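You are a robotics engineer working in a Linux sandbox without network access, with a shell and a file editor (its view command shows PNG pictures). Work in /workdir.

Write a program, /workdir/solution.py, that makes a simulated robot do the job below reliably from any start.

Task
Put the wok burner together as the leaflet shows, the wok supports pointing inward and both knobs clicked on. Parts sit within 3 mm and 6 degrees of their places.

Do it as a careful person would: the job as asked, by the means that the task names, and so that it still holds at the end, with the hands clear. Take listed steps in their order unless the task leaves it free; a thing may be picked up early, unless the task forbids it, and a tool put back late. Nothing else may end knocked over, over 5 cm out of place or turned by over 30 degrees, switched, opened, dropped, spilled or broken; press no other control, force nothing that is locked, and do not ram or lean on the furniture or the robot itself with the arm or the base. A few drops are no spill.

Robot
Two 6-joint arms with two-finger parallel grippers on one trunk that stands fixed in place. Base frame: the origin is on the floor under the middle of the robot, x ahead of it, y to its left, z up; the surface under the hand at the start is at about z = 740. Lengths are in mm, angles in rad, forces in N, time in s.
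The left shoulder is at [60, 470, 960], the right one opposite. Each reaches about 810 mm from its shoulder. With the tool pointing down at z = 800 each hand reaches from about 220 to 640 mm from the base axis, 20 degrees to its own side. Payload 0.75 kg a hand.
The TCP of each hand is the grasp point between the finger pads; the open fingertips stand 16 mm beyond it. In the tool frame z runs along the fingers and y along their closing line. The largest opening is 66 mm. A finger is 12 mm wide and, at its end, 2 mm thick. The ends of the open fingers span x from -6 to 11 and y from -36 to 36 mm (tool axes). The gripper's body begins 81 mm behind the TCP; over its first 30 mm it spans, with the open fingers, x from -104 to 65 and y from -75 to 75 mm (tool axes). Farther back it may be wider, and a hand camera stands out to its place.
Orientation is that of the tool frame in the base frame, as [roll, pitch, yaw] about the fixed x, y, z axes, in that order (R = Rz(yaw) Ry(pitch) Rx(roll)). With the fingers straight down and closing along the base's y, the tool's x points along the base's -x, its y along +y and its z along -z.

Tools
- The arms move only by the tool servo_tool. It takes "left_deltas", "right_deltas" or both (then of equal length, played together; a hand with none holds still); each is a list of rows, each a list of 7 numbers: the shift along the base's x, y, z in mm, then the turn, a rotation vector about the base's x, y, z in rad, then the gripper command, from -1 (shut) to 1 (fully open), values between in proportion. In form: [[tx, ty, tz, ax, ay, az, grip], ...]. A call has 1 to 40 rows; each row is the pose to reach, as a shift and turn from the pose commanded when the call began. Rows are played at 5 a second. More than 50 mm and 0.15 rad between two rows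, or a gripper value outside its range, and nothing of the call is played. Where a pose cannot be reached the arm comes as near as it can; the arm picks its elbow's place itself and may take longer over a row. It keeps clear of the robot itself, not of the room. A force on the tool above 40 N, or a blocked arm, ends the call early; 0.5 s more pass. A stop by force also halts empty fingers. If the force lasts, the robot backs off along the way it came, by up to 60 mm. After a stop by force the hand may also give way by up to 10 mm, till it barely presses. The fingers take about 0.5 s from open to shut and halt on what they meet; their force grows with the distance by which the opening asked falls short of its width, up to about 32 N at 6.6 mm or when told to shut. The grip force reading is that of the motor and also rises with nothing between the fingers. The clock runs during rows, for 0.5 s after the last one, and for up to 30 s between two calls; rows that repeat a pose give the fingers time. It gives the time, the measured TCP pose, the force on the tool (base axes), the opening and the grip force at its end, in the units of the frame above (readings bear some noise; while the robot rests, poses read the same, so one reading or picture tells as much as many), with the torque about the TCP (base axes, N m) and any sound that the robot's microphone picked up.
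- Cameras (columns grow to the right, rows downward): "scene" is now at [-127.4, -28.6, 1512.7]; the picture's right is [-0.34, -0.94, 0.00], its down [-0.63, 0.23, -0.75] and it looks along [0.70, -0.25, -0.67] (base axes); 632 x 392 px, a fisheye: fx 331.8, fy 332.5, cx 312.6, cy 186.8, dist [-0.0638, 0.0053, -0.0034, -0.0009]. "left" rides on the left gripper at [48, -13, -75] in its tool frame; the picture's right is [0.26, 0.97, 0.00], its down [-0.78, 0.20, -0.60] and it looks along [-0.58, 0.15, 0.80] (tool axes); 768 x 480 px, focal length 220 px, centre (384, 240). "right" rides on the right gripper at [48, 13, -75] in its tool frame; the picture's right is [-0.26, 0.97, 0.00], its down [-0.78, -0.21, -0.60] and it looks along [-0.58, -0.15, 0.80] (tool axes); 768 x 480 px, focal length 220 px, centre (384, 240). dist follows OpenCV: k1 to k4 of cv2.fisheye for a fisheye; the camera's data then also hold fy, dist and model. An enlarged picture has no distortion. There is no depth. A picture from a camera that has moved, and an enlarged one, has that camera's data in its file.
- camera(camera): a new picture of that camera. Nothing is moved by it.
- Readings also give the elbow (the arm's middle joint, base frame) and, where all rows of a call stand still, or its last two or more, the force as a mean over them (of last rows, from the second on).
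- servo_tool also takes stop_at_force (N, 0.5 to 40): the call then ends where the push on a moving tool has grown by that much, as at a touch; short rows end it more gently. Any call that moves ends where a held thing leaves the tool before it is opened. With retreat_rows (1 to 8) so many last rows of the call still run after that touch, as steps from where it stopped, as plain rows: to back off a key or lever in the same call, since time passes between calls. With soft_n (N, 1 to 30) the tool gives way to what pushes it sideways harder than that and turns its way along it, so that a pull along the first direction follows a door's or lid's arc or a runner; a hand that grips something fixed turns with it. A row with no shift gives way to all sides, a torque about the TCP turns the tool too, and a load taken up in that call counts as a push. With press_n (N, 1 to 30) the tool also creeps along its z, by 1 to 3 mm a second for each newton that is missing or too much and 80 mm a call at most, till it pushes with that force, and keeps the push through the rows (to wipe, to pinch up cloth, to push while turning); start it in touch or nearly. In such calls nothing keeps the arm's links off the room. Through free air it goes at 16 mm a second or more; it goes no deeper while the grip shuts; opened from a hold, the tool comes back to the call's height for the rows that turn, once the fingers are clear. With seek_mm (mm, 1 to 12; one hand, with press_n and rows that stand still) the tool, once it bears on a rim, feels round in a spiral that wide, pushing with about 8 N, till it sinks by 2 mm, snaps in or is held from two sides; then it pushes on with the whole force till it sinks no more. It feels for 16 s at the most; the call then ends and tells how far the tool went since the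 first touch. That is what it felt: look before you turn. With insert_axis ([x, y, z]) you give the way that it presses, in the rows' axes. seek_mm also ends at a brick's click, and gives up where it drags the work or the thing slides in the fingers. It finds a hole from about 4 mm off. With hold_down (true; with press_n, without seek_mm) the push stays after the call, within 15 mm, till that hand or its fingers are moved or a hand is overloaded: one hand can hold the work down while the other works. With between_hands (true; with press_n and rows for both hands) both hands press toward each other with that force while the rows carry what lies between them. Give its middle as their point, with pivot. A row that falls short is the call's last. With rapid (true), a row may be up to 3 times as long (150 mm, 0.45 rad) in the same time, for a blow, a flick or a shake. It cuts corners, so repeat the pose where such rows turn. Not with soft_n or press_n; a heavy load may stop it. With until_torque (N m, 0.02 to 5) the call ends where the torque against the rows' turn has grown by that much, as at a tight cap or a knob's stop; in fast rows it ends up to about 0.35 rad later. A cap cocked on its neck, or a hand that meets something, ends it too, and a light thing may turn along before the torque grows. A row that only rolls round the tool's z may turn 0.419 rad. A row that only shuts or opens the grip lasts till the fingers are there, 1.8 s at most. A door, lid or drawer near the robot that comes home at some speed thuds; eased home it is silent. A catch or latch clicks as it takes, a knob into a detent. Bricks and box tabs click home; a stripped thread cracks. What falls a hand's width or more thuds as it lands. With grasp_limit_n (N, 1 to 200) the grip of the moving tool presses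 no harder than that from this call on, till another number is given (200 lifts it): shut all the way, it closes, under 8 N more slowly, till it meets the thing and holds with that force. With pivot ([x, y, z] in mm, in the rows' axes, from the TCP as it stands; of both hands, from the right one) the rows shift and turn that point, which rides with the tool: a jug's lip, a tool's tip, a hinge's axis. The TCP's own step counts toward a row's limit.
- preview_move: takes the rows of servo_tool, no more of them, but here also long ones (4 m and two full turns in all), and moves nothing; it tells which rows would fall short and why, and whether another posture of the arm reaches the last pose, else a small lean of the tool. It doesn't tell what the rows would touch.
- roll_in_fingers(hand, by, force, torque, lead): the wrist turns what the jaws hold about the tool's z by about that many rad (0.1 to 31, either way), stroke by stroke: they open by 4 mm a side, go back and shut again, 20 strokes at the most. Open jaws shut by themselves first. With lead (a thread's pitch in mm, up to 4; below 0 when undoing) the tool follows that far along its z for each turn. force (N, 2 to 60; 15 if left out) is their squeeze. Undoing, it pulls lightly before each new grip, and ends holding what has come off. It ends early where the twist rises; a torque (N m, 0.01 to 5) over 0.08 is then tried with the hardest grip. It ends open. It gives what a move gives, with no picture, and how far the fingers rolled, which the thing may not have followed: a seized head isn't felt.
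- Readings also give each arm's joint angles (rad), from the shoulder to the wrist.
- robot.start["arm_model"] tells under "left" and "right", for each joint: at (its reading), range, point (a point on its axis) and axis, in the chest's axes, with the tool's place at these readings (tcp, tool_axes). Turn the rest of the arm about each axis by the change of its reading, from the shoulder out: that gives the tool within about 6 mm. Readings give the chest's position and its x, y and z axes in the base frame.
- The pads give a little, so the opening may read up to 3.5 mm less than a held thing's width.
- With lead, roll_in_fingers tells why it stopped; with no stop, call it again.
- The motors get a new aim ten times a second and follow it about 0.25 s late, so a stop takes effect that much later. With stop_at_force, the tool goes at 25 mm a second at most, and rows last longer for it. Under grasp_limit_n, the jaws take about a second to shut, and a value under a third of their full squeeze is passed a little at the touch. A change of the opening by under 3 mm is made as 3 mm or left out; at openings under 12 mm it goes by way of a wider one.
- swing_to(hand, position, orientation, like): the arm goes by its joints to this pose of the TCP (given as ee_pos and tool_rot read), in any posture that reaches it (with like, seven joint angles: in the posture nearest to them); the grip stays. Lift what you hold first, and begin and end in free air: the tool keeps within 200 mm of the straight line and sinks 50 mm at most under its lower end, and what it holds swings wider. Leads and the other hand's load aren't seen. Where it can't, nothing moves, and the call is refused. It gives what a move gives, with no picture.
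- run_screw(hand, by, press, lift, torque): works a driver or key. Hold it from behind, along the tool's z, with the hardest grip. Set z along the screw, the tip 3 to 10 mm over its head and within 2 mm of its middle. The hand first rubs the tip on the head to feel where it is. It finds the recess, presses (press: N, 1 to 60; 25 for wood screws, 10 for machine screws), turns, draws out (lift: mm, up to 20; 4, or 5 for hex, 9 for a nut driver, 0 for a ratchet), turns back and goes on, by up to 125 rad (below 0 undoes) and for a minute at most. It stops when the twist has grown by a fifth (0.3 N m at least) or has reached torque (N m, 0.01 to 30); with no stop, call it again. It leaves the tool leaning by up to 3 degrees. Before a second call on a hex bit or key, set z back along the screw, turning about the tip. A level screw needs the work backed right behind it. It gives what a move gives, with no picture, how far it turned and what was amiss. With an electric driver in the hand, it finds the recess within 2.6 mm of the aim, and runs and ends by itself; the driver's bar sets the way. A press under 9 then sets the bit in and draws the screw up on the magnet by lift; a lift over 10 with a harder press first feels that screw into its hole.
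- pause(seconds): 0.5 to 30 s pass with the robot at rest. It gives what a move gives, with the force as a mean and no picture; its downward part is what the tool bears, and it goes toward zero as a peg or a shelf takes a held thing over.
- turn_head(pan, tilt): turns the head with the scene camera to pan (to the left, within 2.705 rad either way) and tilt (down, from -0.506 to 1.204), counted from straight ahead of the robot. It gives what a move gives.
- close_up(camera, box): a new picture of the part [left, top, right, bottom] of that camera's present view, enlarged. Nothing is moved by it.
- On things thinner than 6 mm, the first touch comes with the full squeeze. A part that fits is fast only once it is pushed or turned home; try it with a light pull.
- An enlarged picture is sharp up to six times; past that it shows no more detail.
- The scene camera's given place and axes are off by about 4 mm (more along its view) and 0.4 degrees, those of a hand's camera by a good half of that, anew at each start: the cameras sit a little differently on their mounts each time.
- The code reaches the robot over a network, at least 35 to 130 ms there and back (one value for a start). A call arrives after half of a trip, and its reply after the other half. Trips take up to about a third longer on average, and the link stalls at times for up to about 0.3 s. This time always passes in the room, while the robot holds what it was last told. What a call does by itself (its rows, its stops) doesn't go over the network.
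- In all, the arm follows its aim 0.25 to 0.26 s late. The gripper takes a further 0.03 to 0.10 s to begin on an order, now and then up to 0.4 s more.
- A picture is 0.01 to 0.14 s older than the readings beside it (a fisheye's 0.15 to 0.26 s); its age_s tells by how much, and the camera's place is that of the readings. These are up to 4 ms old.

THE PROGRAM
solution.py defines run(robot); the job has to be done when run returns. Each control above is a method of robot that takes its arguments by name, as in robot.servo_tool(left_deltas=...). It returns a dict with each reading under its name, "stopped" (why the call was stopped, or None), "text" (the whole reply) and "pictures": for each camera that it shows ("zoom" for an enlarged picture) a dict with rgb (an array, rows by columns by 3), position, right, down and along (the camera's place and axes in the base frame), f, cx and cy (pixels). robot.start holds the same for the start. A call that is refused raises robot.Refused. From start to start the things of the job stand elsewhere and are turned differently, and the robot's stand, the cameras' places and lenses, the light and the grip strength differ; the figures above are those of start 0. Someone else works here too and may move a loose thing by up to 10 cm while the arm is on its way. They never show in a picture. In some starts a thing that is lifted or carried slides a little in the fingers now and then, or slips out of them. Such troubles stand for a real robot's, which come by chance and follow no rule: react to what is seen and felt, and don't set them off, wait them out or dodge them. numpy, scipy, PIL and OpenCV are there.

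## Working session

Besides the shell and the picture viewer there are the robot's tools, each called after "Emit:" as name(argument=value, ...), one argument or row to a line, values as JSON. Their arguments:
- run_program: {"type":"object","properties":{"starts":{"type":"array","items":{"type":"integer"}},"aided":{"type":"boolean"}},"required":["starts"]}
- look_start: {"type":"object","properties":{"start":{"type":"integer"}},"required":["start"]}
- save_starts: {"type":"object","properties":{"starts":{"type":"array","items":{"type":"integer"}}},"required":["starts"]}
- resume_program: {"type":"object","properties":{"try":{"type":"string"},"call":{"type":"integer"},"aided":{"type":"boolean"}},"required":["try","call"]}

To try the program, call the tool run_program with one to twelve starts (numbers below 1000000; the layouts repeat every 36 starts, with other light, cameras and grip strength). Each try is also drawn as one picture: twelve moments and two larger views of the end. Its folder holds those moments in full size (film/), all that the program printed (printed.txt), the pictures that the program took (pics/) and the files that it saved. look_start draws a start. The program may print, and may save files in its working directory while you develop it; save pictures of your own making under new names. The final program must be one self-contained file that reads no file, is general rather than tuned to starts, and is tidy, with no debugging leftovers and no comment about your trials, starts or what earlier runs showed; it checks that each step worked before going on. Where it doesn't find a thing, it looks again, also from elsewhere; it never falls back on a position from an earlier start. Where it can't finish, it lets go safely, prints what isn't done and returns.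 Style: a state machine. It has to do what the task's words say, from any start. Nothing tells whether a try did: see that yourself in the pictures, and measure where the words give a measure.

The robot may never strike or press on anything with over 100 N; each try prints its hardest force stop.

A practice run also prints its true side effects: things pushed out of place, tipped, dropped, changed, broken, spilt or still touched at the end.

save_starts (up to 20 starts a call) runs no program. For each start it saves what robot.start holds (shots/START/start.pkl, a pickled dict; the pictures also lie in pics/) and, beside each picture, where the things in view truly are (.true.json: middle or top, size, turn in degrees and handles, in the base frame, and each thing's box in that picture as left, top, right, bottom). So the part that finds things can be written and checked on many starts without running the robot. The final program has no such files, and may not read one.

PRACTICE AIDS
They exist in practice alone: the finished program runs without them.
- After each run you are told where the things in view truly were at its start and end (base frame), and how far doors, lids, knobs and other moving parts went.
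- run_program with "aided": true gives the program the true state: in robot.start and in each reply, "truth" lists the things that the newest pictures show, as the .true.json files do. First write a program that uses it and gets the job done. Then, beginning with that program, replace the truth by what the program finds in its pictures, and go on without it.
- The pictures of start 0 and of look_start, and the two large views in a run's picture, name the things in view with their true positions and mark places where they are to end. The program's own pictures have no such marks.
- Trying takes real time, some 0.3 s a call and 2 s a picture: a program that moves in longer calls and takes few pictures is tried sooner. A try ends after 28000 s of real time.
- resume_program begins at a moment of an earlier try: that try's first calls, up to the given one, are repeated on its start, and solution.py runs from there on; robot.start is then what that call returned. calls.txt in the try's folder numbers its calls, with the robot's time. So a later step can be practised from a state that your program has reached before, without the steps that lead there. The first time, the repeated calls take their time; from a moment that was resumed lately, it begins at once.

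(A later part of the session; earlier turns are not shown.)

```bash
cd /workdir && sed -n 1,380p src/i_task.py
```

```text
# ---------------------------------------------------------------- the job

EASY = 4.5                                  # a plan that costs less needs no second grip
PATIENCE = 12                               # so many setbacks in a row, and the job is given up
FIXED = spread(0.05, 0.05, 0.02, 0.02)
FINGERTIP = np.array([4.0, 0.0, 16.0])


def seats_of(kind, frame, head=None):
    """Where the parts of a kind belong, in order of their numbers."""
    if head is None:
        head = frame @ upright(0, 0, RAIL_TOP + 3, math.pi / 2)
    if kind is LARGE_CAP:
        return [head @ pose(UP * PIN_FOOT)]
    if kind is SMALL_CAP:
        return [head @ upright(0, 0, PIN_FOOT, k * math.pi / 3) @ pose((PIN_CIRCLE, 0, 0)) for k in range(6)]
    if kind is SUPPORT:
        corner = upright(POST, POST, PEG_FOOT, math.pi / 4)
        return [frame @ upright(0, 0, 0, k * math.pi / 2) @ corner for k in range(4)]
    if kind in KNOBS:
        return [frame @ pose((STEM_X, STEM_Y if kind is RED_KNOB else -STEM_Y, KNOB_FOOT))]
    return [head if kind is HEAD else frame @ pose(UP * RAIL_TOP)]


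def misfit(kind, seat, T):
    """How a part at T misses its seat: aside (mm), above (mm), by tilt and by turn (rad)."""
    D = inv(seat) @ T
    turn = wrap(yaw_of(D), 2 * math.pi / kind.turns) if kind.turns else 0.0
    return norm(D[:2, 3]), D[2, 3], angle_between(D[:3, 2], UP), abs(turn)


def aligned(kind, seat, T):
    """The seat, turned as nearly like T as the part's symmetry allows."""
    yaw = yaw_of(inv(seat) @ T)
    return seat @ upright(0, 0, 0, yaw - (wrap(yaw, 2 * math.pi / kind.turns) if kind.turns else 0.0))


def turned_from(kind, A, B):
    """By what angle a part at B is turned from one at A, as far as its symmetry lets that be seen."""
    return max(misfit(kind, A, B)[2:])


class Builder:
    """The state machine: each state is a method that returns the next one."""

    def __init__(self, robot):
        self.robot = robot
        self.arms = [Arm(robot, side) for side in SIDES]
        self.cameras = {arm: HandCamera(arm) for arm in self.arms}
        self.scene = Scene(robot)
        self.plan = None
        self.grasp = None                 # the tool's pose in the frame of the part that it holds
        self.misses = 0                   # how often the part in hand has failed to go on
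        self.setbacks = 0                 # since a part last went on
        self.reviews = 0

    # ------------------------------------------------------------ shorthands

    @property
    def arm(self):
        return self.plan.arm

    @property
    def camera(self):
        return self.cameras[self.plan.arm]

    @property
    def part(self):
        return self.plan.part

    @property
    def kind(self):
        return self.plan.part.kind

    @property
    def held(self):
        """Where the part is that is being put on."""
        return self.part.pose if self.grasp is None else self.arm.tool @ inv(self.grasp)

    @property
    def seat(self):
        """The pose at which that part is to end."""
        return aligned(self.kind, self.seats(self.kind)[self.plan.seat], self.held)

    @property
    def height(self):
        """How far it is above that."""
        return misfit(self.kind, self.seat, self.held)[1]

    def seats(self, kind):
        heads = self.scene.seated(HEAD) if kind in CAPS else []
        return seats_of(kind, self.scene.frame.pose, *(head.pose for head in heads))

    def free_seats(self, kind):
        taken = {part.seat for part in self.scene.seated(kind)}
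        return {number: seat for number, seat in enumerate(self.seats(kind)) if number not in taken}

    def relief(self, without=None):
        return Relief([thing for thing in self.scene.things if thing is not without])

    def screens(self, thing, *without):
        """What may hide part of a thing."""
        return [other.body for other in (self.scene.frame, *self.scene.parts) if other not in (thing, *without)
                and norm(other.middle - thing.middle) < other.kind.radius + thing.kind.radius + 60]

    def seating_plans(self, kind, parts):
        """The best direct plan for the seat that is hardest to reach and, if that is hard, plans with a second grip."""
        seats, reliefs = self.free_seats(kind), {part: self.relief(part) for part in parts}
        direct = sorted((plan for part in parts for plan in direct_plans(self.arms, part, seats, reliefs[part])),
                        key=lambda plan: -plan.cost)
        bests = {plan.seat: plan for plan in direct}.values()
        easy = [plan for plan in bests if plan.cost < EASY]
        if easy:
            return [max(easy, key=lambda plan: plan.cost)]
        relays = [relay_plan(self.arms, part, seats, self.scene.frame, reliefs[part]) for part in parts]
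        return [*bests, *(dataclasses.replace(plan, cost=plan.cost + 2 + self.setbacks) for plan in relays)]

    # ------------------------------------------------------------ motions

    def travel(self, arm, goal):
        for other in self.arms:
            if other is not arm:
                self.park(other)
        points = gripper_points(max(arm.opening, arm.gap))
        if self.grasp is None:
            up, across = route(arm, goal, self.relief(), points)
            arm.follow(up + across, 36.0)
            return
        points = np.vstack([points, apply(inv(self.grasp), self.kind.shape.edges[::4, :3])])
        for leg in route(arm, goal, self.relief(self.part), points):      # a load may keep the arm from rising
            arm.follow(leg, 26.0)

    def park(self, arm):
        if not arm.parked:
            up, across = route(arm, arm.home, self.relief(), gripper_points(arm.gap))
            arm.follow(up + across)
            arm.swing_home()

    def way_out(self, tool):
        """The direction from a grip back along the surface that is gripped."""
        return unit(UP - tool[:3, 1] * tool[2, 1]) if self.kind.slant else UP

    def let_go(self):
        arm, self.grasp = self.arm, None
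        arm.bear(0.0)
        with contextlib.suppress(Blocked):
            arm.ease()
        arm.fingers(max(openings(self.kind)[1], arm.gap + 7))
        arm.glide(shifted(arm.tool, self.way_out(arm.tool) * HOVER))

    # ------------------------------------------------------------ checks

    def pinches(self):
        """Whether the fingers are about as far apart as the part is wide."""
        return max(self.kind.width - 7, 0.7) < self.arm.gap < self.kind.width + 4

    def check_hold(self, view):
        """Measures anew how the part lies in the fingers; false if it is no longer there."""
        screens = [thing.body for thing in self.scene.things if thing.seat is not None or thing is self.scene.frame]
        grasp, quality = self.camera.measure(view, self.kind, self.grasp, screens)
        change = self.grasp @ inv(grasp)  # dev
        trace("  hold", quality, "gap", self.arm.gap, change[:3, 3], np.degrees(rotvec(change)))  # dev
        if quality > 0.4:
            self.grasp = grasp
        show("hold", view, [(self.kind.shape, self.held)] + ([t.body for t in self.scene.seated(HEAD)] if self.kind in CAPS else [self.scene.frame.body]), [self.camera.fingers] + screens)  # dev
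        return self.pinches()

    def look_at_assembly(self, view, span=0.0):
        """Brings the arm's errors, and the head's pose if caps go on, up to date."""
        camera, frame = self.camera, self.scene.frame
        held, quality = [(self.kind.shape, self.held)], 0.0
        if self.kind is RING:             # it hides most of the frame
            crown, caps = Thing(LARGE_CAP, self.seats(LARGE_CAP)[0]), self.scene.seated(SMALL_CAP)
            quality = camera.locate(view, crown, spread(0.7, 0.4, 0.3, 1), held, span, riders=caps)
            trace("  crown", quality, (crown.pose - self.seats(LARGE_CAP)[0])[:3, 3])  # dev
        quality = max(quality, camera.locate(view, frame, FIXED, self.screens(frame, self.part) + held, span))
        if self.kind in CAPS:
            head = self.scene.seated(HEAD)[0]
            yaws = np.arange(-28, 29, 4) * DEG if span else (0,)
            trace("  frame", quality)  # dev
            quality = camera.locate(view, head, spread(0.4, 0.2, 0.4, 4), self.screens(head, self.part, frame) + held,
                                    min(span, 3), yaws)
            for cap in self.scene.seated(LARGE_CAP) + self.scene.seated(SMALL_CAP):
                cap.pose = self.seats(cap.kind)[cap.seat]
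            trace("  head", (inv(frame.pose) @ head.pose)[:3, 3], np.degrees(rotvec(inv(frame.pose) @ head.pose)))  # dev
        trace("  assembly", quality, self.arm.errors * 1e3, self.arm.offset)  # dev
        return quality

    def sight(self):
        """Looks at the held part and its seat in one picture; false if the part is gone."""
        kind = self.kind
        view = self.camera.take(np.vstack([Thing(kind, self.held).bounds(8), Thing(kind, self.seat).bounds(20)]))
        if not self.look_at_assembly(view):
            self.look_at_assembly(self.camera.take(), 12)
        return self.check_hold(view)

    # ------------------------------------------------------------ states: finding things

    def begin(self):
        for arm in self.arms:
            arm.swing_home()
        for pan, tilt in ((-0.1, 0.88), (0.25, 0.8), (-0.45, 0.8)):
            self.robot.turn_head(pan=pan, tilt=tilt)
            if self.scene.find_frame():
                self.scene.survey()
                return self.calibrate
        return self.finish

    def calibrate(self):
        """Each hand looks at the frame from two sides, to learn how its readings err."""
        frame = self.scene.frame
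        for arm, camera in self.cameras.items():
            away = frame.middle - arm.chain.shoulder
            heading, far = math.atan2(away[1], away[0]), norm(away[:2])
            arm.doubt, arm.opening, sightings = np.diag(MISREADING ** 2), 66.0, 0
            for swerve in (-0.4, 0.4, 0.0):
                place = arm.chain.shoulder + spin(heading, 2)[:, 0] * min(far - 90, 590)
                self.travel(arm, pose((*place[:2], TABLE + 190), tool_turn(heading + swerve, 15 * DEG)))
                if swerve < 0:
                    camera.adjust(frame.middle)
                view = camera.take()
                camera.locate(view, frame, FIXED, self.screens(frame), 48, np.arange(-9, 10, 3) * DEG)
                quality = camera.locate(view, frame, FIXED, self.screens(frame))
                trace("calibrate", arm.side, quality, arm.errors * 1e3, arm.offset, (camera.mount - camera.given)[:3, 3])  # dev
                show("calibrate", view, [frame.body], [camera.fingers])  # dev
                sightings += quality > 0
                if sightings == 2:
                    break
        return self.look_around

    def survey(self):
        for arm in self.arms:
            self.park(arm)
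        self.scene.survey()
        return self.calibrate if 4 <= self.setbacks < 6 else self.look_around

    def look_around(self):
        """Looks with the hands' cameras for the parts that the scene camera has not shown."""
        for (x, y), arm in itertools.product(((300, 300), (540, 380), (480, 100), (200, 80)), self.arms):
            if not any(self.scene.missing(kind) for kind in STEPS):
                break
            place = np.array([x, math.copysign(y, arm.chain.shoulder[1]), TABLE + 230])
            heading = 0.6 * math.atan2(place[1] - arm.chain.shoulder[1], x - arm.chain.shoulder[0])
            self.travel(arm, pose(place, tool_turn(heading, -5 * DEG)))
            camera = self.cameras[arm]
            view = camera.take()
            camera.locate(view, self.scene.frame, FIXED, self.screens(self.scene.frame), 12)
            self.scene.take_stock(view, [camera.fingers])
            trace("look around", arm.side, place, [k.name for k in STEPS if self.scene.missing(k)])  # dev
            show("around", view, [thing.body for thing in self.scene.parts + [self.scene.frame]], [camera.fingers])  # dev
        return self.choose

    def take_stock(self):
        """With the hands out of the way, makes sure that nothing has been moved."""
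        for arm in self.arms:
            self.park(arm)
        return self.choose if self.scene.unchanged() else self.survey

    def choose(self):
        """Plans the next step of the leaflet."""
        kind = next((kind for kind in STEPS if self.free_seats(kind)), None)
        if kind is None:
            return self.review
        if self.setbacks > PATIENCE:
            return self.finish
        loose = self.scene.loose(kind)
        fallen = [part for part in loose if not part.stands]
        plans = [righting_plan(self.arms, part, self.scene.frame, self.relief(part)) for part in fallen[:1]]
        if not any(np.isfinite(plan.cost) for plan in plans):
            plans = self.seating_plans(kind, [part for part in loose if part.stands])
        plan = min(plans, key=lambda plan: plan.cost, default=None)
        if plan is None or not np.isfinite(plan.cost):
            trace("NO PLAN", kind.name)  # dev
            self.setbacks += 3
            return self.survey
        self.plan = plan
        trace("==", kind.name, plan.arm.side, plan.part.pose[:2, 3], "seat", plan.seat, "spot", None if plan.spot is None else plan.spot[:2, 3], "lean", math.degrees(angle_between(-plan.grasp[:3, 2], UP)), "cost", plan.cost)  # dev
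        return self.approach

    # ------------------------------------------------------------ states: fetching a part

    def approach(self):
        """Brings the hand over the part, and makes sure that the part lies as it was believed to."""
        arm, camera, part, kind = self.arm, self.camera, self.part, self.kind
        goal = part.pose @ self.plan.grasp
        arm.opening = openings(kind)[0]
        self.travel(arm, shifted(goal, self.way_out(goal) * HOVER))
        view, believed = camera.take(part.bounds(28)), part.pose
        looseness = spread(3.5, 0.2, 0.1, 5) if part.stands else spread(4, 1, 3, 10)
        if kind.tumbles and kind.heights(believed)[0] < TABLE + 5:
            screens, covariance = [camera.fingers, *self.screens(part)], spread(5, 3, 1.5, 5)
            same = settle(view, kind, scan(view, kind.shape, [believed], 20, 2.5)[0], screens, covariance)
            other = recognise(view, kind, part.middle, 20, kind.rests, screens, covariance)
            trace("recognise", same.quality, other.quality, other.thing.pose[2, :3], turned_from(kind, believed, other.thing.pose) / DEG)  # dev
            differs = turned_from(kind, believed, other.thing.pose) > 12 * DEG
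            if differs and other.quality > max(0.55, same.quality + 0.04):
                show("other", view, [other.thing.body], [camera.fingers])  # dev
                part.pose = other.thing.pose
                self.setbacks += 0.5
                return self.choose
        quality = camera.locate(view, part, looseness, self.screens(part), 20, (-0.12, 0, 0.12) if kind.turns else (0,),
                                0.4 if kind.shape.faint else 0.5)
        trace("look", quality, (part.pose - believed)[:3, 3], (arm.tool - part.pose @ self.plan.grasp)[:3, 3], arm.errors * 1e3, arm.offset)  # dev
        show("look", view, [part.body], [camera.fingers])  # dev
        return self.descend if quality else self.lose_part

    def descend(self):
        """Comes down to just above the part, looks again, and goes on till the fingers are round it."""
        arm, camera, part = self.arm, self.camera, self.part
        goal = part.pose @ self.plan.grasp
        way_out = self.way_out(goal)
        arm.glide(shifted(goal, way_out * min(part.kind.heights(part.pose)[1] + 22 - goal[2, 3], HOVER)))
        view = camera.take(part.bounds(8))
        before = part.pose  # dev
        looseness = spread(0.3, 0.2, 0.1, 0.5) if part.stands else spread(0.5, 0.5, 1, 2)
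        quality = camera.locate(view, part, looseness, self.screens(part))
        trace("look", quality, (part.pose - before)[:3, 3], (arm.tool - part.pose @ self.plan.grasp)[:3, 3], arm.errors * 1e3, arm.offset)  # dev
        show("look", view, [part.body], [camera.fingers])  # dev
        if not quality:
            arm.glide(shifted(arm.tool, UP * 20))
            return self.lose_part
        goal = part.pose @ self.plan.grasp
        arm.glide(shifted(goal, way_out * 2))
        for _ in range(3):
            if norm(apply(arm.tool, PINCH) - apply(goal, PINCH)) < (1.8 if part.stands else 1.2):
                break
            arm.nudge(goal, free=True)
        trace("at grasp", (inv(goal) @ arm.tool)[:3, 3])  # dev
        if norm(apply(arm.tool, PINCH) - apply(goal, PINCH)) > 6:
            raise Blocked("not round the part")
        return self.grip

    def grip(self):
        arm, part, kind = self.arm, self.part, self.kind
        self.grasp = self.plan.grasp
        arm.fingers(0)
        if not self.pinches():
            return self.drop_out
        self.grasp = inv(part.pose) @ arm.tool
        self.grasp = self.grasp @ pose((0, apply(inv(self.grasp), apply(self.plan.grasp, PINCH))[1], 0))
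        if self.plan.seat is not None and max(misfit(kind, self.seat, self.held)[:2]) < 3.5:
            return self.true_up if kind is SMALL_CAP else self.centre
        arm.bear(kind.weight, apply(inv(self.grasp), UP * kind.height / 2))
        self.misses = 0
        for hand in self.arms:
            hand.heard = ""
        arm.glide(shifted(arm.tool, UP * 18), 6.0)
        if self.held[2, 3] < part.pose[2, 3] + 5:
            return self.give_back
        arm.glide(shifted(arm.tool, UP * 14))
        if not self.check_hold(self.camera.take(Thing(kind, self.held).bounds(10))):
            return self.drop_out
        return self.carry if self.plan.seat is not None else self.set_down

    def give_back(self):
        """The arm cannot lift the part from here."""
        trace("GIVE BACK")  # dev
        self.arm.shunned.append(self.arm.joints)
        self.arm.nudge(shifted(self.part.pose, -UP * 2) @ self.grasp, 4.0)
        self.let_go()
        self.setbacks += 1
        return self.choose

    def drop_out(self):
        """The fingers do not hold the part."""
        trace("DROP OUT gap", self.arm.gap)  # dev
        if self.plan.seat is not None and self.grasp is not None and misfit(self.kind, self.seat, self.held)[0] < 8:
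            return self.release           # it may have dropped into place
        self.let_go()
        return self.lose_part

    def lose_part(self):
        """The part is not seen where it was believed to be. On its seat it is first looked at from elsewhere."""
        trace("LOST")  # dev
        mounted = self.plan.seat is not None and misfit(self.kind, self.seat, self.held)[0] < 8
        if mounted or self.setbacks >= 1:
            self.arm.shunned.append(self.arm.solve(self.part.pose @ self.plan.grasp))
        self.setbacks += 1
```

```bash
cd /workdir && sed -n 380,700p src/i_task.py
```

```text
        self.setbacks += 1
        if mounted and self.setbacks < 4:
            self.part.pose = self.seat
            return self.revisit
        self.scene.parts.remove(self.part)
        self.scene.fallen.add(self.kind)
        return self.survey

    def put_aside(self):
        """Finds a place on the table for a part that will not go on as it is held."""
        kind, relief = self.kind, self.relief(self.part)
        spots = some_of(free_spots(self.scene.frame, relief, kind.radius + 20, kind.wall + 40), 80)
        meant = self.plan.grasp if self.part.stands else self.grasp
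        cost, spot = unloading_spot(self.arm, kind, self.grasp, meant, spots, relief)
        trace("PUT ASIDE", cost, spot[:3, 3], spot[2, :3])  # dev
        if np.isinf(cost):
            return self.bring_back
        self.plan.seat, self.plan.spot, self.plan.landing = None, spot, upright(*spot[:2, 3], TABLE, yaw_of(spot))
        self.setbacks += 2
        return self.set_down

    def bring_back(self):
        """Takes the part back to where it came from."""
        self.travel(self.arm, shifted(self.part.pose @ self.plan.grasp, UP * 30))
        self.arm.glide(shifted(self.arm.tool, -UP * (self.kind.heights(self.held)[0] - TABLE)), 6.0)
        self.let_go()
        self.setbacks += 2
        return self.take_stock

    def set_down(self):
        arm, kind, spot = self.arm, self.kind, self.plan.spot
        if not kind.turns and self.plan.landing is None:
            turned, cost = easiest_turn(arm, kind, spot, self.grasp, self.relief(self.part), 72)
            spot = turned if np.isfinite(cost) else spot
        self.travel(arm, shifted(spot, UP * 25) @ self.grasp)
        if not self.check_hold(self.camera.take(Thing(kind, self.held).bounds(10))):
            return self.drop_out
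        arm.glide(shifted(spot, UP * 8) @ self.grasp, 8.0)
        arm.nudge(shifted(spot, UP * -3) @ self.grasp)
        trace("set down", (inv(spot) @ self.held)[:3, 3])  # dev
        self.part.pose = spot if self.plan.landing is None else self.plan.landing
        self.setbacks += 0.5
        self.let_go()
        return self.take_stock

    # ------------------------------------------------------------ states: putting it on

    def carry(self):
        arm, kind = self.arm, self.kind
        seat, relief = self.seats(kind)[self.plan.seat], self.relief(self.part)
        target, cost = easiest_turn(arm, kind, seat, self.grasp, relief, kind.turns or 72)
        if not np.isfinite(cost) and not self.has_slipped():
            target, cost = easiest_turn(arm, kind, seat, self.plan.grasp, relief, kind.turns or 72)
        trace("carry cost", cost)  # dev
        if not np.isfinite(cost):
            return self.put_aside
        self.travel(arm, shifted(target, UP * (kind.entry + 18)) @ self.grasp)
        view = self.camera.take()
        self.look_at_assembly(view, 12)
        show("wide", view, [self.scene.frame.body], [self.camera.fingers, (kind.shape, self.held)] + self.screens(self.scene.frame, self.part))  # dev
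        return self.line_up

    def has_slipped(self):
        """Whether the part lies in the fingers much unlike it was meant to."""
        meant = self.plan.grasp
        slid = norm(apply(self.grasp, PINCH) - apply(meant, PINCH))
        return slid > 6 or angle_between(self.grasp[2, :3], meant[2, :3]) > 8 * DEG

    def line_up(self):
        """Brings the part right over its seat, by eye."""
        arm, kind = self.arm, self.kind
        for _ in range(6):
            if not self.sight():
                return self.drop_out
            aside, height, tilt, turn = misfit(kind, self.seat, self.held)
            trace("line up", (inv(self.seat) @ self.held)[:3, 3], "tilt", tilt / DEG, "turn", turn / DEG)  # dev
            tool = self.seat @ self.grasp
            if self.has_slipped() and np.isinf(toil(arm, tool[None], self.relief(self.part), arm.gap + 5)[0]):
                return self.put_aside
            if aside < 1.7 and height < kind.entry + 7 and max(tilt, turn) < 2 * DEG:
                break
            arm.nudge(self.seat @ pose(UP * (kind.entry + 4)) @ self.grasp, 3.0, height > kind.entry + 1)
        if aside > 4 or height > kind.entry + 11:
            raise Blocked("not lined up")
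        return self.enter if kind in SNUG else self.lower

    def aim_at(self, height):
        """Moves the part to a height over its seat; the more often it has missed, the farther round that."""
        spiral = 0.55 * math.sqrt(max(self.misses - 1, 0)) * spin(2.4 * self.misses, 2)[:, 0]
        self.arm.nudge(self.seat @ pose(spiral + UP * height) @ self.grasp)
        trace("lower", height, (inv(self.seat) @ self.held)[:3, 3])  # dev

    def enter(self):
        """Sets a snug part on its peg and bears straight down, a little more each time, till it slips on."""
        self.aim_at(self.kind.entry - 3)
        for _ in range(5):
            if self.height < self.kind.entry - 5.5:
                return self.lower
            self.arm.push(-UP * 1.5, self.held[:3, 3], 3)
        return self.lower if self.height < self.kind.entry - 5 else self.check_depth

    def lower(self):
        """Lowers the part in short steps, so that it bears only lightly on whatever stops it."""
        entry, floor = self.kind.entry, 2.0 if self.kind in KNOBS else -3.0
        height, stalls = min(self.height, entry), 0
        while height > floor + 4.5 and stalls < 2:
            self.aim_at(max(height - (7 if height > entry - 10 else 12), floor))
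            height, stalls = min(self.height, height), 0 if self.height < height - 2.5 else stalls + 1
        return self.check_depth

    def check_depth(self):
        """Looks whether the part has gone on; if not, lifts it to try again."""
        arm, kind = self.arm, self.kind
        if not self.sight():
            return self.drop_out
        aside, height, _, _ = misfit(kind, self.seat, self.held)
        trace("lowered", (inv(self.seat) @ self.held)[:3, 3], "tilt", misfit(kind, self.seat, self.held)[2] / DEG)  # dev
        if height < kind.entry - 6.5 and aside < 4.5:
            return {SMALL_CAP: self.true_up, RING: self.centre, SUPPORT: self.centre}.get(kind, self.release)
        self.misses += 1
        arm.glide(shifted(arm.tool, UP * (kind.entry + 6 - height)), 4.0)
        if self.misses < 6:
            return self.line_up
        arm.shunned.append(arm.joints)
        return self.put_aside

    def drift(self, T):
        """The shift round the spigot that takes a small cap at T to its place in the frame."""
        place = min(seats_of(SMALL_CAP, self.scene.frame.pose), key=lambda seat: norm(seat[:3, 3] - T[:3, 3]))[:3, 3]
        along = unit(np.cross(UP, place - self.scene.frame.pose[:3, 3]))
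        return along * (along @ (place - T[:3, 3]))

    def true_up(self):
        """The head turns easily on its spigot. The cap in hand serves as a handle to turn it back."""
        for excess in (0.4, 1.4, 2.4, 3.4):
            drift = max(self.drift(self.seat), self.drift(self.held), key=norm)
            if norm(drift) < 1.4:
                break
            self.arm.nudge(shifted(self.seat, self.drift(self.seat) + unit(drift) * excess) @ self.grasp)
            self.sight()
            trace("true up", norm(drift), norm(self.drift(self.seat)), norm(self.drift(self.held)))  # dev
        return self.release

    def centre(self):
        """Moves a part that has play on its seat to the middle of that play."""
        for _ in range(4):
            aside, _, _, turn = misfit(self.kind, self.seat, self.held)
            if aside < (1.1 if self.kind is RING else 2.0) and turn < 1.2 * DEG:
                break
            self.arm.nudge(self.seat @ self.grasp)
            if not self.sight():
                return self.drop_out
            trace("centre", (inv(self.seat) @ self.held)[:3, 3], yaw_of(inv(self.seat) @ self.held) / DEG)  # dev
        return self.release

    def release(self):
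        self.part.pose = self.seat
        self.plan.grasp = self.grasp
        self.let_go()
        return self.inspect

    def regrip_plan(self):
        """The easiest way to get at the part that has just been put on."""
        kind, part, relief = self.kind, self.part, self.relief(self.part)
        plans = [Plan(*cheapest(kind, taking_costs(arm, kind, part.pose, relief)), arm, part, self.plan.seat)
                 for arm in self.arms]
        return min(plans, key=lambda plan: plan.cost)

    def revisit(self):
        """Brings a hand over that part again."""
        self.plan = self.regrip_plan()
        self.arm.opening = openings(self.kind)[0]
        self.travel(self.arm, shifted(self.part.pose @ self.plan.grasp, UP * HOVER))
        self.look_at_assembly(self.camera.take(), 12)
        return self.inspect

    def inspect(self):
        """Makes sure that the part sits as it should."""
        part, camera = self.part, self.camera
        self.look_at_assembly(camera.take())
        view = camera.take(part.bounds(12))
        self.look_at_assembly(view)
        part.pose, screens = self.seat, [camera.fingers, *self.screens(part)]
        log_fit("placed", view, [part.body], screens, pivot=part.middle)  # dev
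        match = fit(view, [part.body], part.middle, spread(1, 2, 1.5, 4), (4, 2.5, 1.2, 0.8), screens)
        if match.quality < 0.55:
            starts = [pose(UP * z) for z in np.arange(0, part.kind.entry + 4, 4)]
            other = search(view, [part.body], part.middle, spread(2, 2, 4, 4), starts, screens)
            match = other if other.quality > match.quality + 0.1 else match
        part.pose = match.motion @ part.pose
        aside, height, tilt, turn = misfit(part.kind, self.seat, part.pose)
        trace("placed", match.quality, (inv(self.seat) @ part.pose)[:3, 3], np.degrees(rotvec(inv(self.seat) @ part.pose)))  # dev
        show("placed", view, [part.body], screens)  # dev
        if match.quality < 0.3:
            return self.lose_part
        level = tilt < max(4 * DEG, 2 / part.kind.radius)
        if aside < 2.7 and height < 5 and level and turn < (3 if self.setbacks < 6 else 5) * DEG:
            return self.press if part.kind in KNOBS and not self.snapped else self.check_head
        trace("NOT SEATED")  # dev
        self.setbacks += 2
        return self.approach if self.setbacks <= PATIENCE else self.finish

    def check_head(self):
        """If the last cap has left the head turned, it is taken hold of again."""
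        last = self.kind is SMALL_CAP and len(self.free_seats(SMALL_CAP)) == 1
        if last and norm(self.drift(self.seat)) > 1.5 and self.setbacks < 3:
            plan = self.regrip_plan()
            trace("HEAD TURNED", norm(self.drift(self.seat)), plan.cost)  # dev
            if plan.cost < 2 * EASY:
                self.plan = plan
                self.setbacks += 1
                return self.approach
        return self.tick_off

    def press(self):
        """Pushes a knob home with the shut fingers, harder and harder till it snaps."""
        arm, top = self.arm, apply(self.seat, UP * self.kind.height)
        arm.fingers(0)
        for _ in range(2):
            arm.nudge(shifted(arm.tool, top + UP * 5 - apply(arm.tool, FINGERTIP)), 4.0, free=True)
            arm.nudge(shifted(arm.tool, top + UP * 5 - apply(arm.tool, FINGERTIP)), free=True)
            arm.nudge(shifted(arm.tool, top - apply(arm.tool, FINGERTIP)))
            touching = arm.command
            for _ in range(10):
                if self.snapped or norm(arm.force) > 33:
                    break
                arm.push(-UP * (4 if norm(arm.force) < 25 else 2.5), top)
                trace("push", apply(arm.tool, FINGERTIP) - top, arm.force)  # dev
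            arm.play([touching])
            arm.glide(shifted(arm.tool, UP * 35))
            if self.snapped:
                return self.tick_off
            self.look_at_assembly(self.camera.take())
        arm.shunned.append(arm.joints)
        self.setbacks += 3
        return self.revisit if self.setbacks <= PATIENCE else self.finish

    @property
    def snapped(self):
        return any(sound in arm.heard for arm in self.arms for sound in ("snap", "click"))

    def tick_off(self):
        self.part.seat = self.plan.seat
        self.setbacks = 0
        return self.take_stock

    def review(self):
        """Looks at the finished burner. A support that has been brushed and turned is gone back to."""
        supports, self.reviews = self.scene.seated(SUPPORT), self.reviews + 1
        for part, angle in zip(supports, self.scene.twists(supports)):
            turn = misfit(SUPPORT, self.seats(SUPPORT)[part.seat], part.pose @ upright(0, 0, 0, angle))[3]
            if turn > 3.3 * DEG and self.reviews < 6:
                self.plan = dataclasses.replace(self.plan, part=part, seat=part.seat)
                part.seat = None
                return self.revisit
        return self.finish

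    # ------------------------------------------------------------ states: trouble and the end

    def back_off(self):
        """After a move that was cut short: up and away, and then on with what was being done."""
        self.setbacks += 1
        if self.setbacks > PATIENCE + 7:
            return None
        for arm in self.arms:
            if arm.parked:
                arm.swing_home()          # a stop resets the commanded poses of both arms
        holding = self.grasp is not None and self.pinches()
        if holding and self.setbacks > PATIENCE + 2:
            return self.abandon
        if holding and norm((self.held - self.part.pose)[:2, 3]) < 20:
            return self.give_back
        for arm in self.arms:
            if not arm.parked:
                arm.retreat()
        if holding:
            return self.carry if self.plan.seat is not None and self.setbacks < 5 else self.put_aside
        if self.grasp is not None:
            return self.drop_out
        if self.plan and self.part in self.scene.loose() and self.kind.heights(self.part.pose)[0] > TABLE + 10:
            return self.revisit if self.setbacks <= PATIENCE else self.finish
        return self.survey if self.scene.frame else self.finish

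    def abandon(self):
        """Sets the part down on whatever is under it."""
        drop = self.relief(self.part).headroom(apply(self.held, self.kind.shape.edges[:, :3]))[0]
        with contextlib.suppress(Blocked):
            self.arm.glide(shifted(self.arm.tool, -UP * drop), 8.0)
        self.let_go()
        return self.finish

    def finish(self):
        for arm in self.arms:
            self.park(arm)
        return None

    def report(self):
        for kind in STEPS:
            missing = kind.count - len(self.scene.seated(kind))
            if missing:
                print(f"not done: {missing} x {kind.name}")


def run(robot):
    builder = Builder(robot)
    state = builder.begin
    while state:
        try:
            state = state()
        except (Blocked, robot.Refused):
            trace("BLOCKED", state.__name__, str(__import__("sys").exc_info()[1]))  # dev
            state = builder.back_off
    builder.report()
    flush_logs()  # dev
```

```bash
cd /workdir && cat src/d_parts.py src/f_eyes.py
```

```text
# ---------------------------------------------------------------- the parts (mm, z up from their feet)

POST, PEG_FOOT, RAIL_TOP = 90.0, 71.5, 25.0
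STEM_X, STEM_Y, KNOB_FOOT = -124.0, 34.0, 33.5
PIN_CIRCLE, PIN_FOOT = 46.0, 38.9
PLATFORM_FRONT, PLATFORM_TOP = 183.0, 101.0


def frame_shape():
    s = Shape(3.0)
    for k in range(4):
        side = upright(0, 0, 0, k * math.pi / 2)
        corner = side @ upright(POST, POST, 0, math.pi / 4)
        s.box((-10.75, 10.75), (-10.75, 10.75), (1.2, 71.3), BLUE, corner, bevel=1.0)
        s.box((-5.95, 5.95), (-5.95, 5.95), (70, 90), BLUE, corner)
        s.box((84.1, 95.9), (-88, 88), (14, 24.8), BLUE, side)
        s.box((87.5, 93.5), (-6, 6), (24, 34), BLUE, side, drawn=False)
    s.box((-112, 88), (-6.5, 6.5), (13.9, 24.3), BLUE)
    s.box((-6.2, 6.2), (-88, 88), (13.9, 24.3), BLUE)
    s.turned([(8.9, 24), (8.9, 55.3), (6.9, 57.3), (0, 57.3)], BRASS)
    s.box((-137.8, -110.3), (-54.8, 54.8), (0, 31.3), BRASS, bevel=1.8)
    for y in (-STEM_Y, STEM_Y):
        s.turned([(3.5, 31), (3.5, 46.2), (2.5, 47.2), (0, 47.2)], STEEL, STEM_X, y)
    return s


def finger_shape(gap, grown=0.0):
    s = Shape(2.0)
    g = grown
    for side in (-1, 1):
        def at(rows):
            return [(x, side * (gap / 2 + y), z) for x, y, z in rows]
        tip = [(x, y, 16 + g) for x in (-1.5 - g, 8.4 + g) for y in (0, 1.2 + g)]
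        neck = [(x, y, -45) for x in (-21.2 - g, 22 + g) for y in (4.75, 22.7 + g)]
        bulge = [(21 + (10 + g) * math.cos(a), y, -54 + (10 + g) * math.sin(a))
                 for a in np.arange(8) * math.pi / 4 for y in (4, 24)]
        s.block(at(tip + neck), BLACK)
        s.block(at(bulge + [(-22, 4, -45), (-26, 4, -60), (-26, 24, -60)]), BLACK, drawn=False)
        s.block(at(itertools.product((-24, 24), (4, 26), (-58, -85))), BLACK, drawn=False)
    return s


def cap_shape(radius):
    return Shape(1.5).turned([(0, 0), (radius - 0.1, 0), (radius - 0.1, 17.8), (radius + 2, 17.8), (radius + 2, 23.4),
                              (radius + 0.5, 24.9), (0, 24.9)], BRASS)


def knob_shape(paint):
    return Shape(1.5).turned([(0, 0), (15.7, 0), (15.7, 20.1), (13.8, 22), (0, 22)], paint)


def support_shape():
    """The arm points along -x."""
    s = Shape(1.5).turned([(0, 0), (15, 0), (15, 32.5), (13.5, 34), (0, 34)], BLACK)
    corners = (-12, 20.2), (-12, 33.9), (-64, 27.6), (-64, 21.2)
    return s.block([(x, y, z) for y in (-4.25, 4.25) for x, z in corners], BLACK)


def head_shape():
    s = Shape(2.0).turned([(0, 0), (16, 0), (16, 38), (0, 38)], BLACK)
    s.turned([(8, 38), (8, 53.4), (6.5, 54.9), (0, 54.9)], STEEL)
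    for k in range(6):
        spoke = upright(0, 0, 0, k * math.pi / 3)
        x, y, _ = apply(spoke, (PIN_CIRCLE, 0, 0))
        s.box((10, 40), (-5.6, 5.6), (27.7, 37.6), BLACK, spoke)
        s.turned([(0, 28.8), (11, 28.8), (11, 38), (0, 38)], BLACK, x, y)
        s.turned([(6, 38), (6, 53.4), (4.5, 54.9), (0, 54.9)], STEEL, x, y)
    return s


def pan_shape():
    return Shape(3.0, True).turned([(9.7, 0), (72, 0), (78, 18), (74.9, 18), (69, 2.9), (9.7, 2.9), (9.7, 0)], WHITE)


def ring_shape():
    return Shape(3.0, True).turned([(84.5, 0), (87, 0), (87, 60), (84.5, 60), (84.5, 0)], GREY)


def leaflet_shape():
    """An A3 board that leans back, seen from the middle of its foot."""
    s = Shape(8.0, True).box((0, 4), (-210, 210), (0, 297), WHITE, pose(turn=rot((0, 23 * DEG, 0))))
    return s.box((20, 130), (-200, 200), (0, 40), WHITE, drawn=False)


def surroundings_shape():
    """What to keep clear of round the worktop, seen from the frame: the wall, the side table and its load."""
    s = Shape().box((460, 520), (-700, 700), (0, 600), WHITE, drawn=False)
    s.box((10, 460), (-800, -538), (0, 128), WHITE, drawn=False)
    return s.box((110, 460), (-800, -620), (0, 350), WHITE, drawn=False)


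def platform_shape():
    """The robot's own platform and the feet of its arms, seen from the base axis at the worktop's height."""
    s = Shape().box((0, PLATFORM_FRONT), (-700, 700), (0, PLATFORM_TOP), BLACK, drawn=False)
    for y in (-470, 470):
        s.turned([(85, 0), (85, 145), (63, 145), (63, 185), (48, 185), (48, 290), (0, 290)], BLACK, 60, y)
    return s


@dataclasses.dataclass(eq=False)
class Kind:
    name: str
    shape: Shape
    count: int = 1
    height: float = 0.0
    radius: float = 0.0       # of the circle that it takes up on the table
    turns: int = 0            # how often it looks the same in a full turn; 0 if round
    entry: float = 0.0        # how high above its seat it meets what takes it
    weight: float = 0.0       # N
    width: float = 0.0        # between the fingers
    holds: tuple = ()         # ways to grip it: at what height, and how far beyond the TCP
    wall: float = 0.0         # the radius of the wall that is gripped, if it is not taken across its middle
    slant: float = 0.0        # of that wall
    tumbles: tuple = ()       # how it may come to lie after a fall: degrees about x, then about y
    axes: tuple = (0, 180)    # the headings (degrees) at which it is then gripped

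    def yaws(self, step):
        period = 2 * math.pi / self.turns if self.turns else step
        return np.arange(round(period / step)) * step

    def heights(self, T):
        """Its lowest and its highest point at a pose."""
        z = apply(T, self.shape.edges[:, :3])[:, 2]
        return z.min(), z.max()

    def rests(self):
        """The poses in which it can lie on a level surface, with its middle over the origin. The first is upright."""
        turns = Rotation.from_euler("xy", [(0, 0), *self.tumbles], degrees=True).as_matrix()
        poses = [pose(turn=R) @ pose(-UP * self.height / 2) for R in turns]
        return [shifted(T, -UP * self.heights(T)[0]) for T in poses]


FRAME = Kind("frame", frame_shape(), height=90, radius=145, turns=1)
LEAFLET = Kind("leaflet", leaflet_shape(), height=275, radius=250, turns=1)
SURROUNDINGS = Kind("surroundings", surroundings_shape(), radius=800)
PLATFORM = Kind("platform", platform_shape(), radius=800)
PAN = Kind("drip pan", pan_shape(), height=18, radius=78, entry=32.3, weight=1.0,
           width=3, holds=((13, 9.5),), wall=74.5, slant=21 * DEG)
HEAD = Kind("burner head", head_shape(), height=55, radius=57, turns=6, entry=29.3, weight=1.8,
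            width=16, holds=((51, 9.5),), tumbles=((39.6, 0),), axes=(90, 270))
LARGE_CAP = Kind("large cap", cap_shape(15), height=25, radius=17, entry=16, weight=0.5,
                 width=34, holds=((20, 4), (21, 11)), tumbles=((0, 83), (0, 180)))
SMALL_CAP = Kind("small cap", cap_shape(11), count=6, height=25, radius=13, entry=16, weight=0.3,
                 width=26, holds=((20, 4), (21, 11)), tumbles=((0, 83), (0, 180)))
RING = Kind("wind ring", ring_shape(), height=60, radius=87, entry=10, weight=1.5,
            width=2.5, holds=((49, 4),), wall=85.7)
SUPPORT = Kind("wok support", support_shape(), count=4, height=34, radius=65, turns=1, entry=18, weight=0.7,
               width=30, holds=((24, 4), (28, 11)),
               tumbles=((0, -23), (90, -10), (-90, -10), (180, 0)), axes=(0, 180, 80, 100, 260, 280))
RED_KNOB, BLACK_KNOB = (Kind(name, knob_shape(paint), height=22, radius=16, entry=14, weight=0.1,
                             width=31, holds=((12, 7.5), (16, 11)), tumbles=((0, 90),))
                        for name, paint in (("red knob", RED), ("black knob", BLACK)))
CAPS, KNOBS = (LARGE_CAP, SMALL_CAP), (RED_KNOB, BLACK_KNOB)
SNUG = (SUPPORT, *KNOBS)
STEPS = (PAN, HEAD, LARGE_CAP, SMALL_CAP, RING, SUPPORT, RED_KNOB, BLACK_KNOB)    # in the leaflet's order


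class Thing:
    def __init__(self, kind, T):
        self.kind, self.pose = kind, T
        self.seat = None                  # the number of its seat, once it is in place
        self.drawn = None, None           # its heights as last drawn into a relief

    @property
    def middle(self):
        return apply(self.pose, UP * self.kind.height / 2)

    @property
    def stands(self):
        return self.pose[2, 2] > 0.98

    @property
    def body(self):
        return self.kind.shape, self.pose

    def bounds(self, margin):
        """Points round it, to aim a camera by."""
        radius, angles = self.kind.radius + margin, np.arange(8) * math.pi / 4
        return apply(self.pose, [(radius * math.cos(a), radius * math.sin(a), z)
                                 for a in angles for z in (-margin / 2, self.kind.height + margin / 2)])


# ---------------------------------------------------------------- the cameras

TABLE = 740.0


def table_colour(view, middle, half):
    """The colour of the bare table round a place, from a view with untouched colours."""
    marks = np.linspace(-half, half, 40)
    pixels = view.project([[(middle[0] + x, middle[1] + y, TABLE) for x in marks] for y in marks])
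    colours = view.sample(pixels)[lookup(view.clear, pixels) > 0.9]
    light = colours.sum(1)
    low, high = np.percentile(light, (50, 85))
    return colours[(light >= low) & (light <= high)].mean(0)


def enlargement(lens, points):
    """The box of a camera's picture that takes in the points."""
    pixels = np.clip(lens.project(points), 0, lens.size - 1)
    low, high = pixels.min(0), pixels.max(0)
    shape = lens.size if lens.dist is None else np.full(2, lens.size.min())
    half = shape / 2 * np.clip(((high - low) / shape).max(), 0.17, 0.99)
    middle = np.clip((low + high) / 2, half, lens.size - half)
    return np.r_[middle - half, middle + half].tolist()


class HandCamera:
    """Takes a hand's pictures, and learns from what they show where the hand really is."""

    def __init__(self, arm):
        self.arm = arm
        self.lens = View(arm.robot.start["pictures"][arm.side], (1, 1, 1))
        self.given = inv(arm.read) @ self.lens.pose                   # its place on the tool as the robot reads both
        self.mount = self.given                                       # and as it really is
        self.taken = 1
        self.white = np.ones(3)
        self.brightest = arm.robot.start["pictures"][arm.side]["rgb"]
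        self.last_joints = arm.joints

    @property
    def fingers(self):
        return finger_shape(self.arm.gap, 1.0), self.arm.tool

    def take(self, points=None):
        """A new picture, enlarged to take in the points if there are any."""
        arm = self.arm
        if points is None:
            picture = arm.robot.camera(camera=arm.side)["pictures"][arm.side]
        else:
            self.lens.pose = arm.tool @ self.mount
            picture = arm.robot.close_up(camera=arm.side, box=enlargement(self.lens, points))["pictures"]["zoom"]
        view = View(picture, self.white)
        view.meta = {k: picture[k] for k in ("position", "f", "cx", "cy")}, self.white  # dev
        self.steady(view)
        view.pose = arm.tool @ self.mount
        view.screen([self.fingers])
        view.image /= np.clip(np.percentile(view.image[::6, ::6].mean(2), 85), 0.45, 1.1)
        travel = min(norm(arm.joints - self.last_joints), 1.0)
        arm.doubt = arm.doubt + np.diag((CREEP + DRIFT * travel) ** 2)
        self.last_joints = arm.joints
        return view

    def steady(self, view):
        """The camera's place is read with less noise than the tool's, so it stands in for that."""
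        change = inv(self.arm.read @ self.given) @ view.pose
        if norm(change[:3, 3]) < 3:
            self.taken = min(self.taken + 1, 20)
            self.given = self.given @ pose(change[:3, 3] / self.taken, rot(rotvec(change) / self.taken))
        self.arm.read = view.pose @ inv(self.given)

    def adjust(self, place):
        """Takes the table's colour from round a place, and the camera's true mount from the open fingers."""
        picture = self.arm.robot.camera(camera=self.arm.side)["pictures"][self.arm.side]
        view = View(picture, (1, 1, 1))
        view.screen([self.fingers])
        self.white = table_colour(view, place, 150)
        self.brightest = np.maximum(self.brightest, picture["rgb"])       # of all that is dark, only the fingers stay
        view = View({**picture, "rgb": self.brightest}, self.white)
        view.pose, axes = self.given, np.kron(np.eye(2), self.given[:3, :3])
        starts = [pose(axes[:3, :3] @ shift) for shift in itertools.product((-3, 0, 3), (-3, 0, 3), (-5, 0, 5))]
        covariance = axes @ spread(2, 3.5, 0.2, 0.2) @ axes.T
        match = search(view, [(finger_shape(self.arm.gap), np.eye(4))], view.eye, covariance, starts)
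        trace("mount", match.quality)  # dev
        if match.quality > 0.5:
            self.mount = inv(match.motion) @ self.given

    def locate(self, view, thing, looseness, screens=(), span=0.0, yaws=(0.0,), least=0.4, riders=()):
        """Fits the thing, with any that ride on it, and shares the difference between its pose and the arm's errors."""
        arm, pivot, shape = self.arm, thing.middle, thing.kind.shape
        bodies, screens = [thing.body, *(rider.body for rider in riders)], [self.fingers, *screens]
        J = arm.jacobian(pivot)
        covariance = J @ arm.doubt @ J.T + looseness
        starts, step = [np.eye(4)], max(2.5, span / 12)
        if span:
            found = scan(view, shape, [twist(thing.middle, 0, UP * yaw) @ thing.pose for yaw in yaws], span, step)[0]
            starts.append(found @ inv(thing.pose))
        log_fit("locate", view, bodies, screens, pivot=pivot, covariance=covariance, motion=starts[-1], step=step)  # dev
        reaches = 2 * step, step, 1.2, 0.8
        match = best_of(fit(view, bodies, pivot, covariance, reaches, screens, start) for start in starts)
        glimpse = thing.kind is FRAME and match.count < 80          # a single rail would fit in many places
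        if match.quality < (0.5 if span else 0.35) and not glimpse:
            doubt = arm.doubt + np.diag((MISREADING / 3) ** 2)
            wider = J @ doubt @ J.T + looseness
            asides = itertools.product((-9, -4.5, 0, 4.5, 9), repeat=2)
            starts = starts[1:] + [pose(view.pose[:3, :2] @ aside) for aside in asides]
            other = search(view, bodies, pivot, wider, starts, screens)
            trace("  searched", match.quality, other.quality)  # dev
            if other.quality > match.quality + 0.15:
                match, covariance, arm.doubt = other, wider, doubt
        if match.quality < least:
            return 0.0
        weights = np.linalg.solve(covariance, np.r_[apply(match.motion, pivot) - pivot, rotvec(match.motion)])
        moved = twist(pivot, *np.split(looseness @ weights, 2))
        tool = moved @ inv(match.motion) @ arm.tool
        arm.offset = arm.offset - (arm.doubt @ J.T @ weights)[6:]
        arm.errors = arm.errors + arm.solve(tool) - arm.joints
        blend = covariance + np.linalg.inv(match.information + 1e-6 * np.eye(6))
        arm.doubt = arm.doubt - arm.doubt @ J.T @ np.linalg.solve(blend, J @ arm.doubt)
        view.pose = arm.tool @ self.mount
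        thing.pose = moved @ thing.pose
        return match.quality

    def measure(self, view, kind, grasp, screens=()):
        """How a held part lies in the fingers: the tool's pose in the part's frame, and how well that fits.

        If it is not where it was, it may have slid down, swung about the line between the pads, or sagged."""
        tool = self.arm.tool
        part, pivot = tool @ inv(grasp), apply(tool, PINCH)
        bodies, screens = [(kind.shape, part)], [self.fingers, *screens]
        log_fit("hold", view, bodies, screens, pivot=pivot, tool=tool)  # dev
        best = fit(view, bodies, pivot, spread(0.8, 0.8, 1.2, 1.2), (2, 1.2, 0.8), screens)
        if best.quality < 0.6:
            starts = [twist(pivot, -UP * slide, tool[:3, 1] * swing * DEG)
                      for slide in (0, 4, 8, -3) for swing in (0, -7, 7, -14, 14, -22, 22)]
            if kind.wall:
                sags = itertools.product((-8, -4, 4, 8), (-6, 0, 6), (0,))
                starts += [twist(pivot, 0, tool[:3, :3] @ sag * DEG) for sag in sags]
            other = search(view, bodies, pivot, spread(1.5, 2, 3, 3), starts, screens)
            best = other if other.quality > best.quality + 0.15 else best
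        return inv(best.motion @ part) @ tool, best.quality
```

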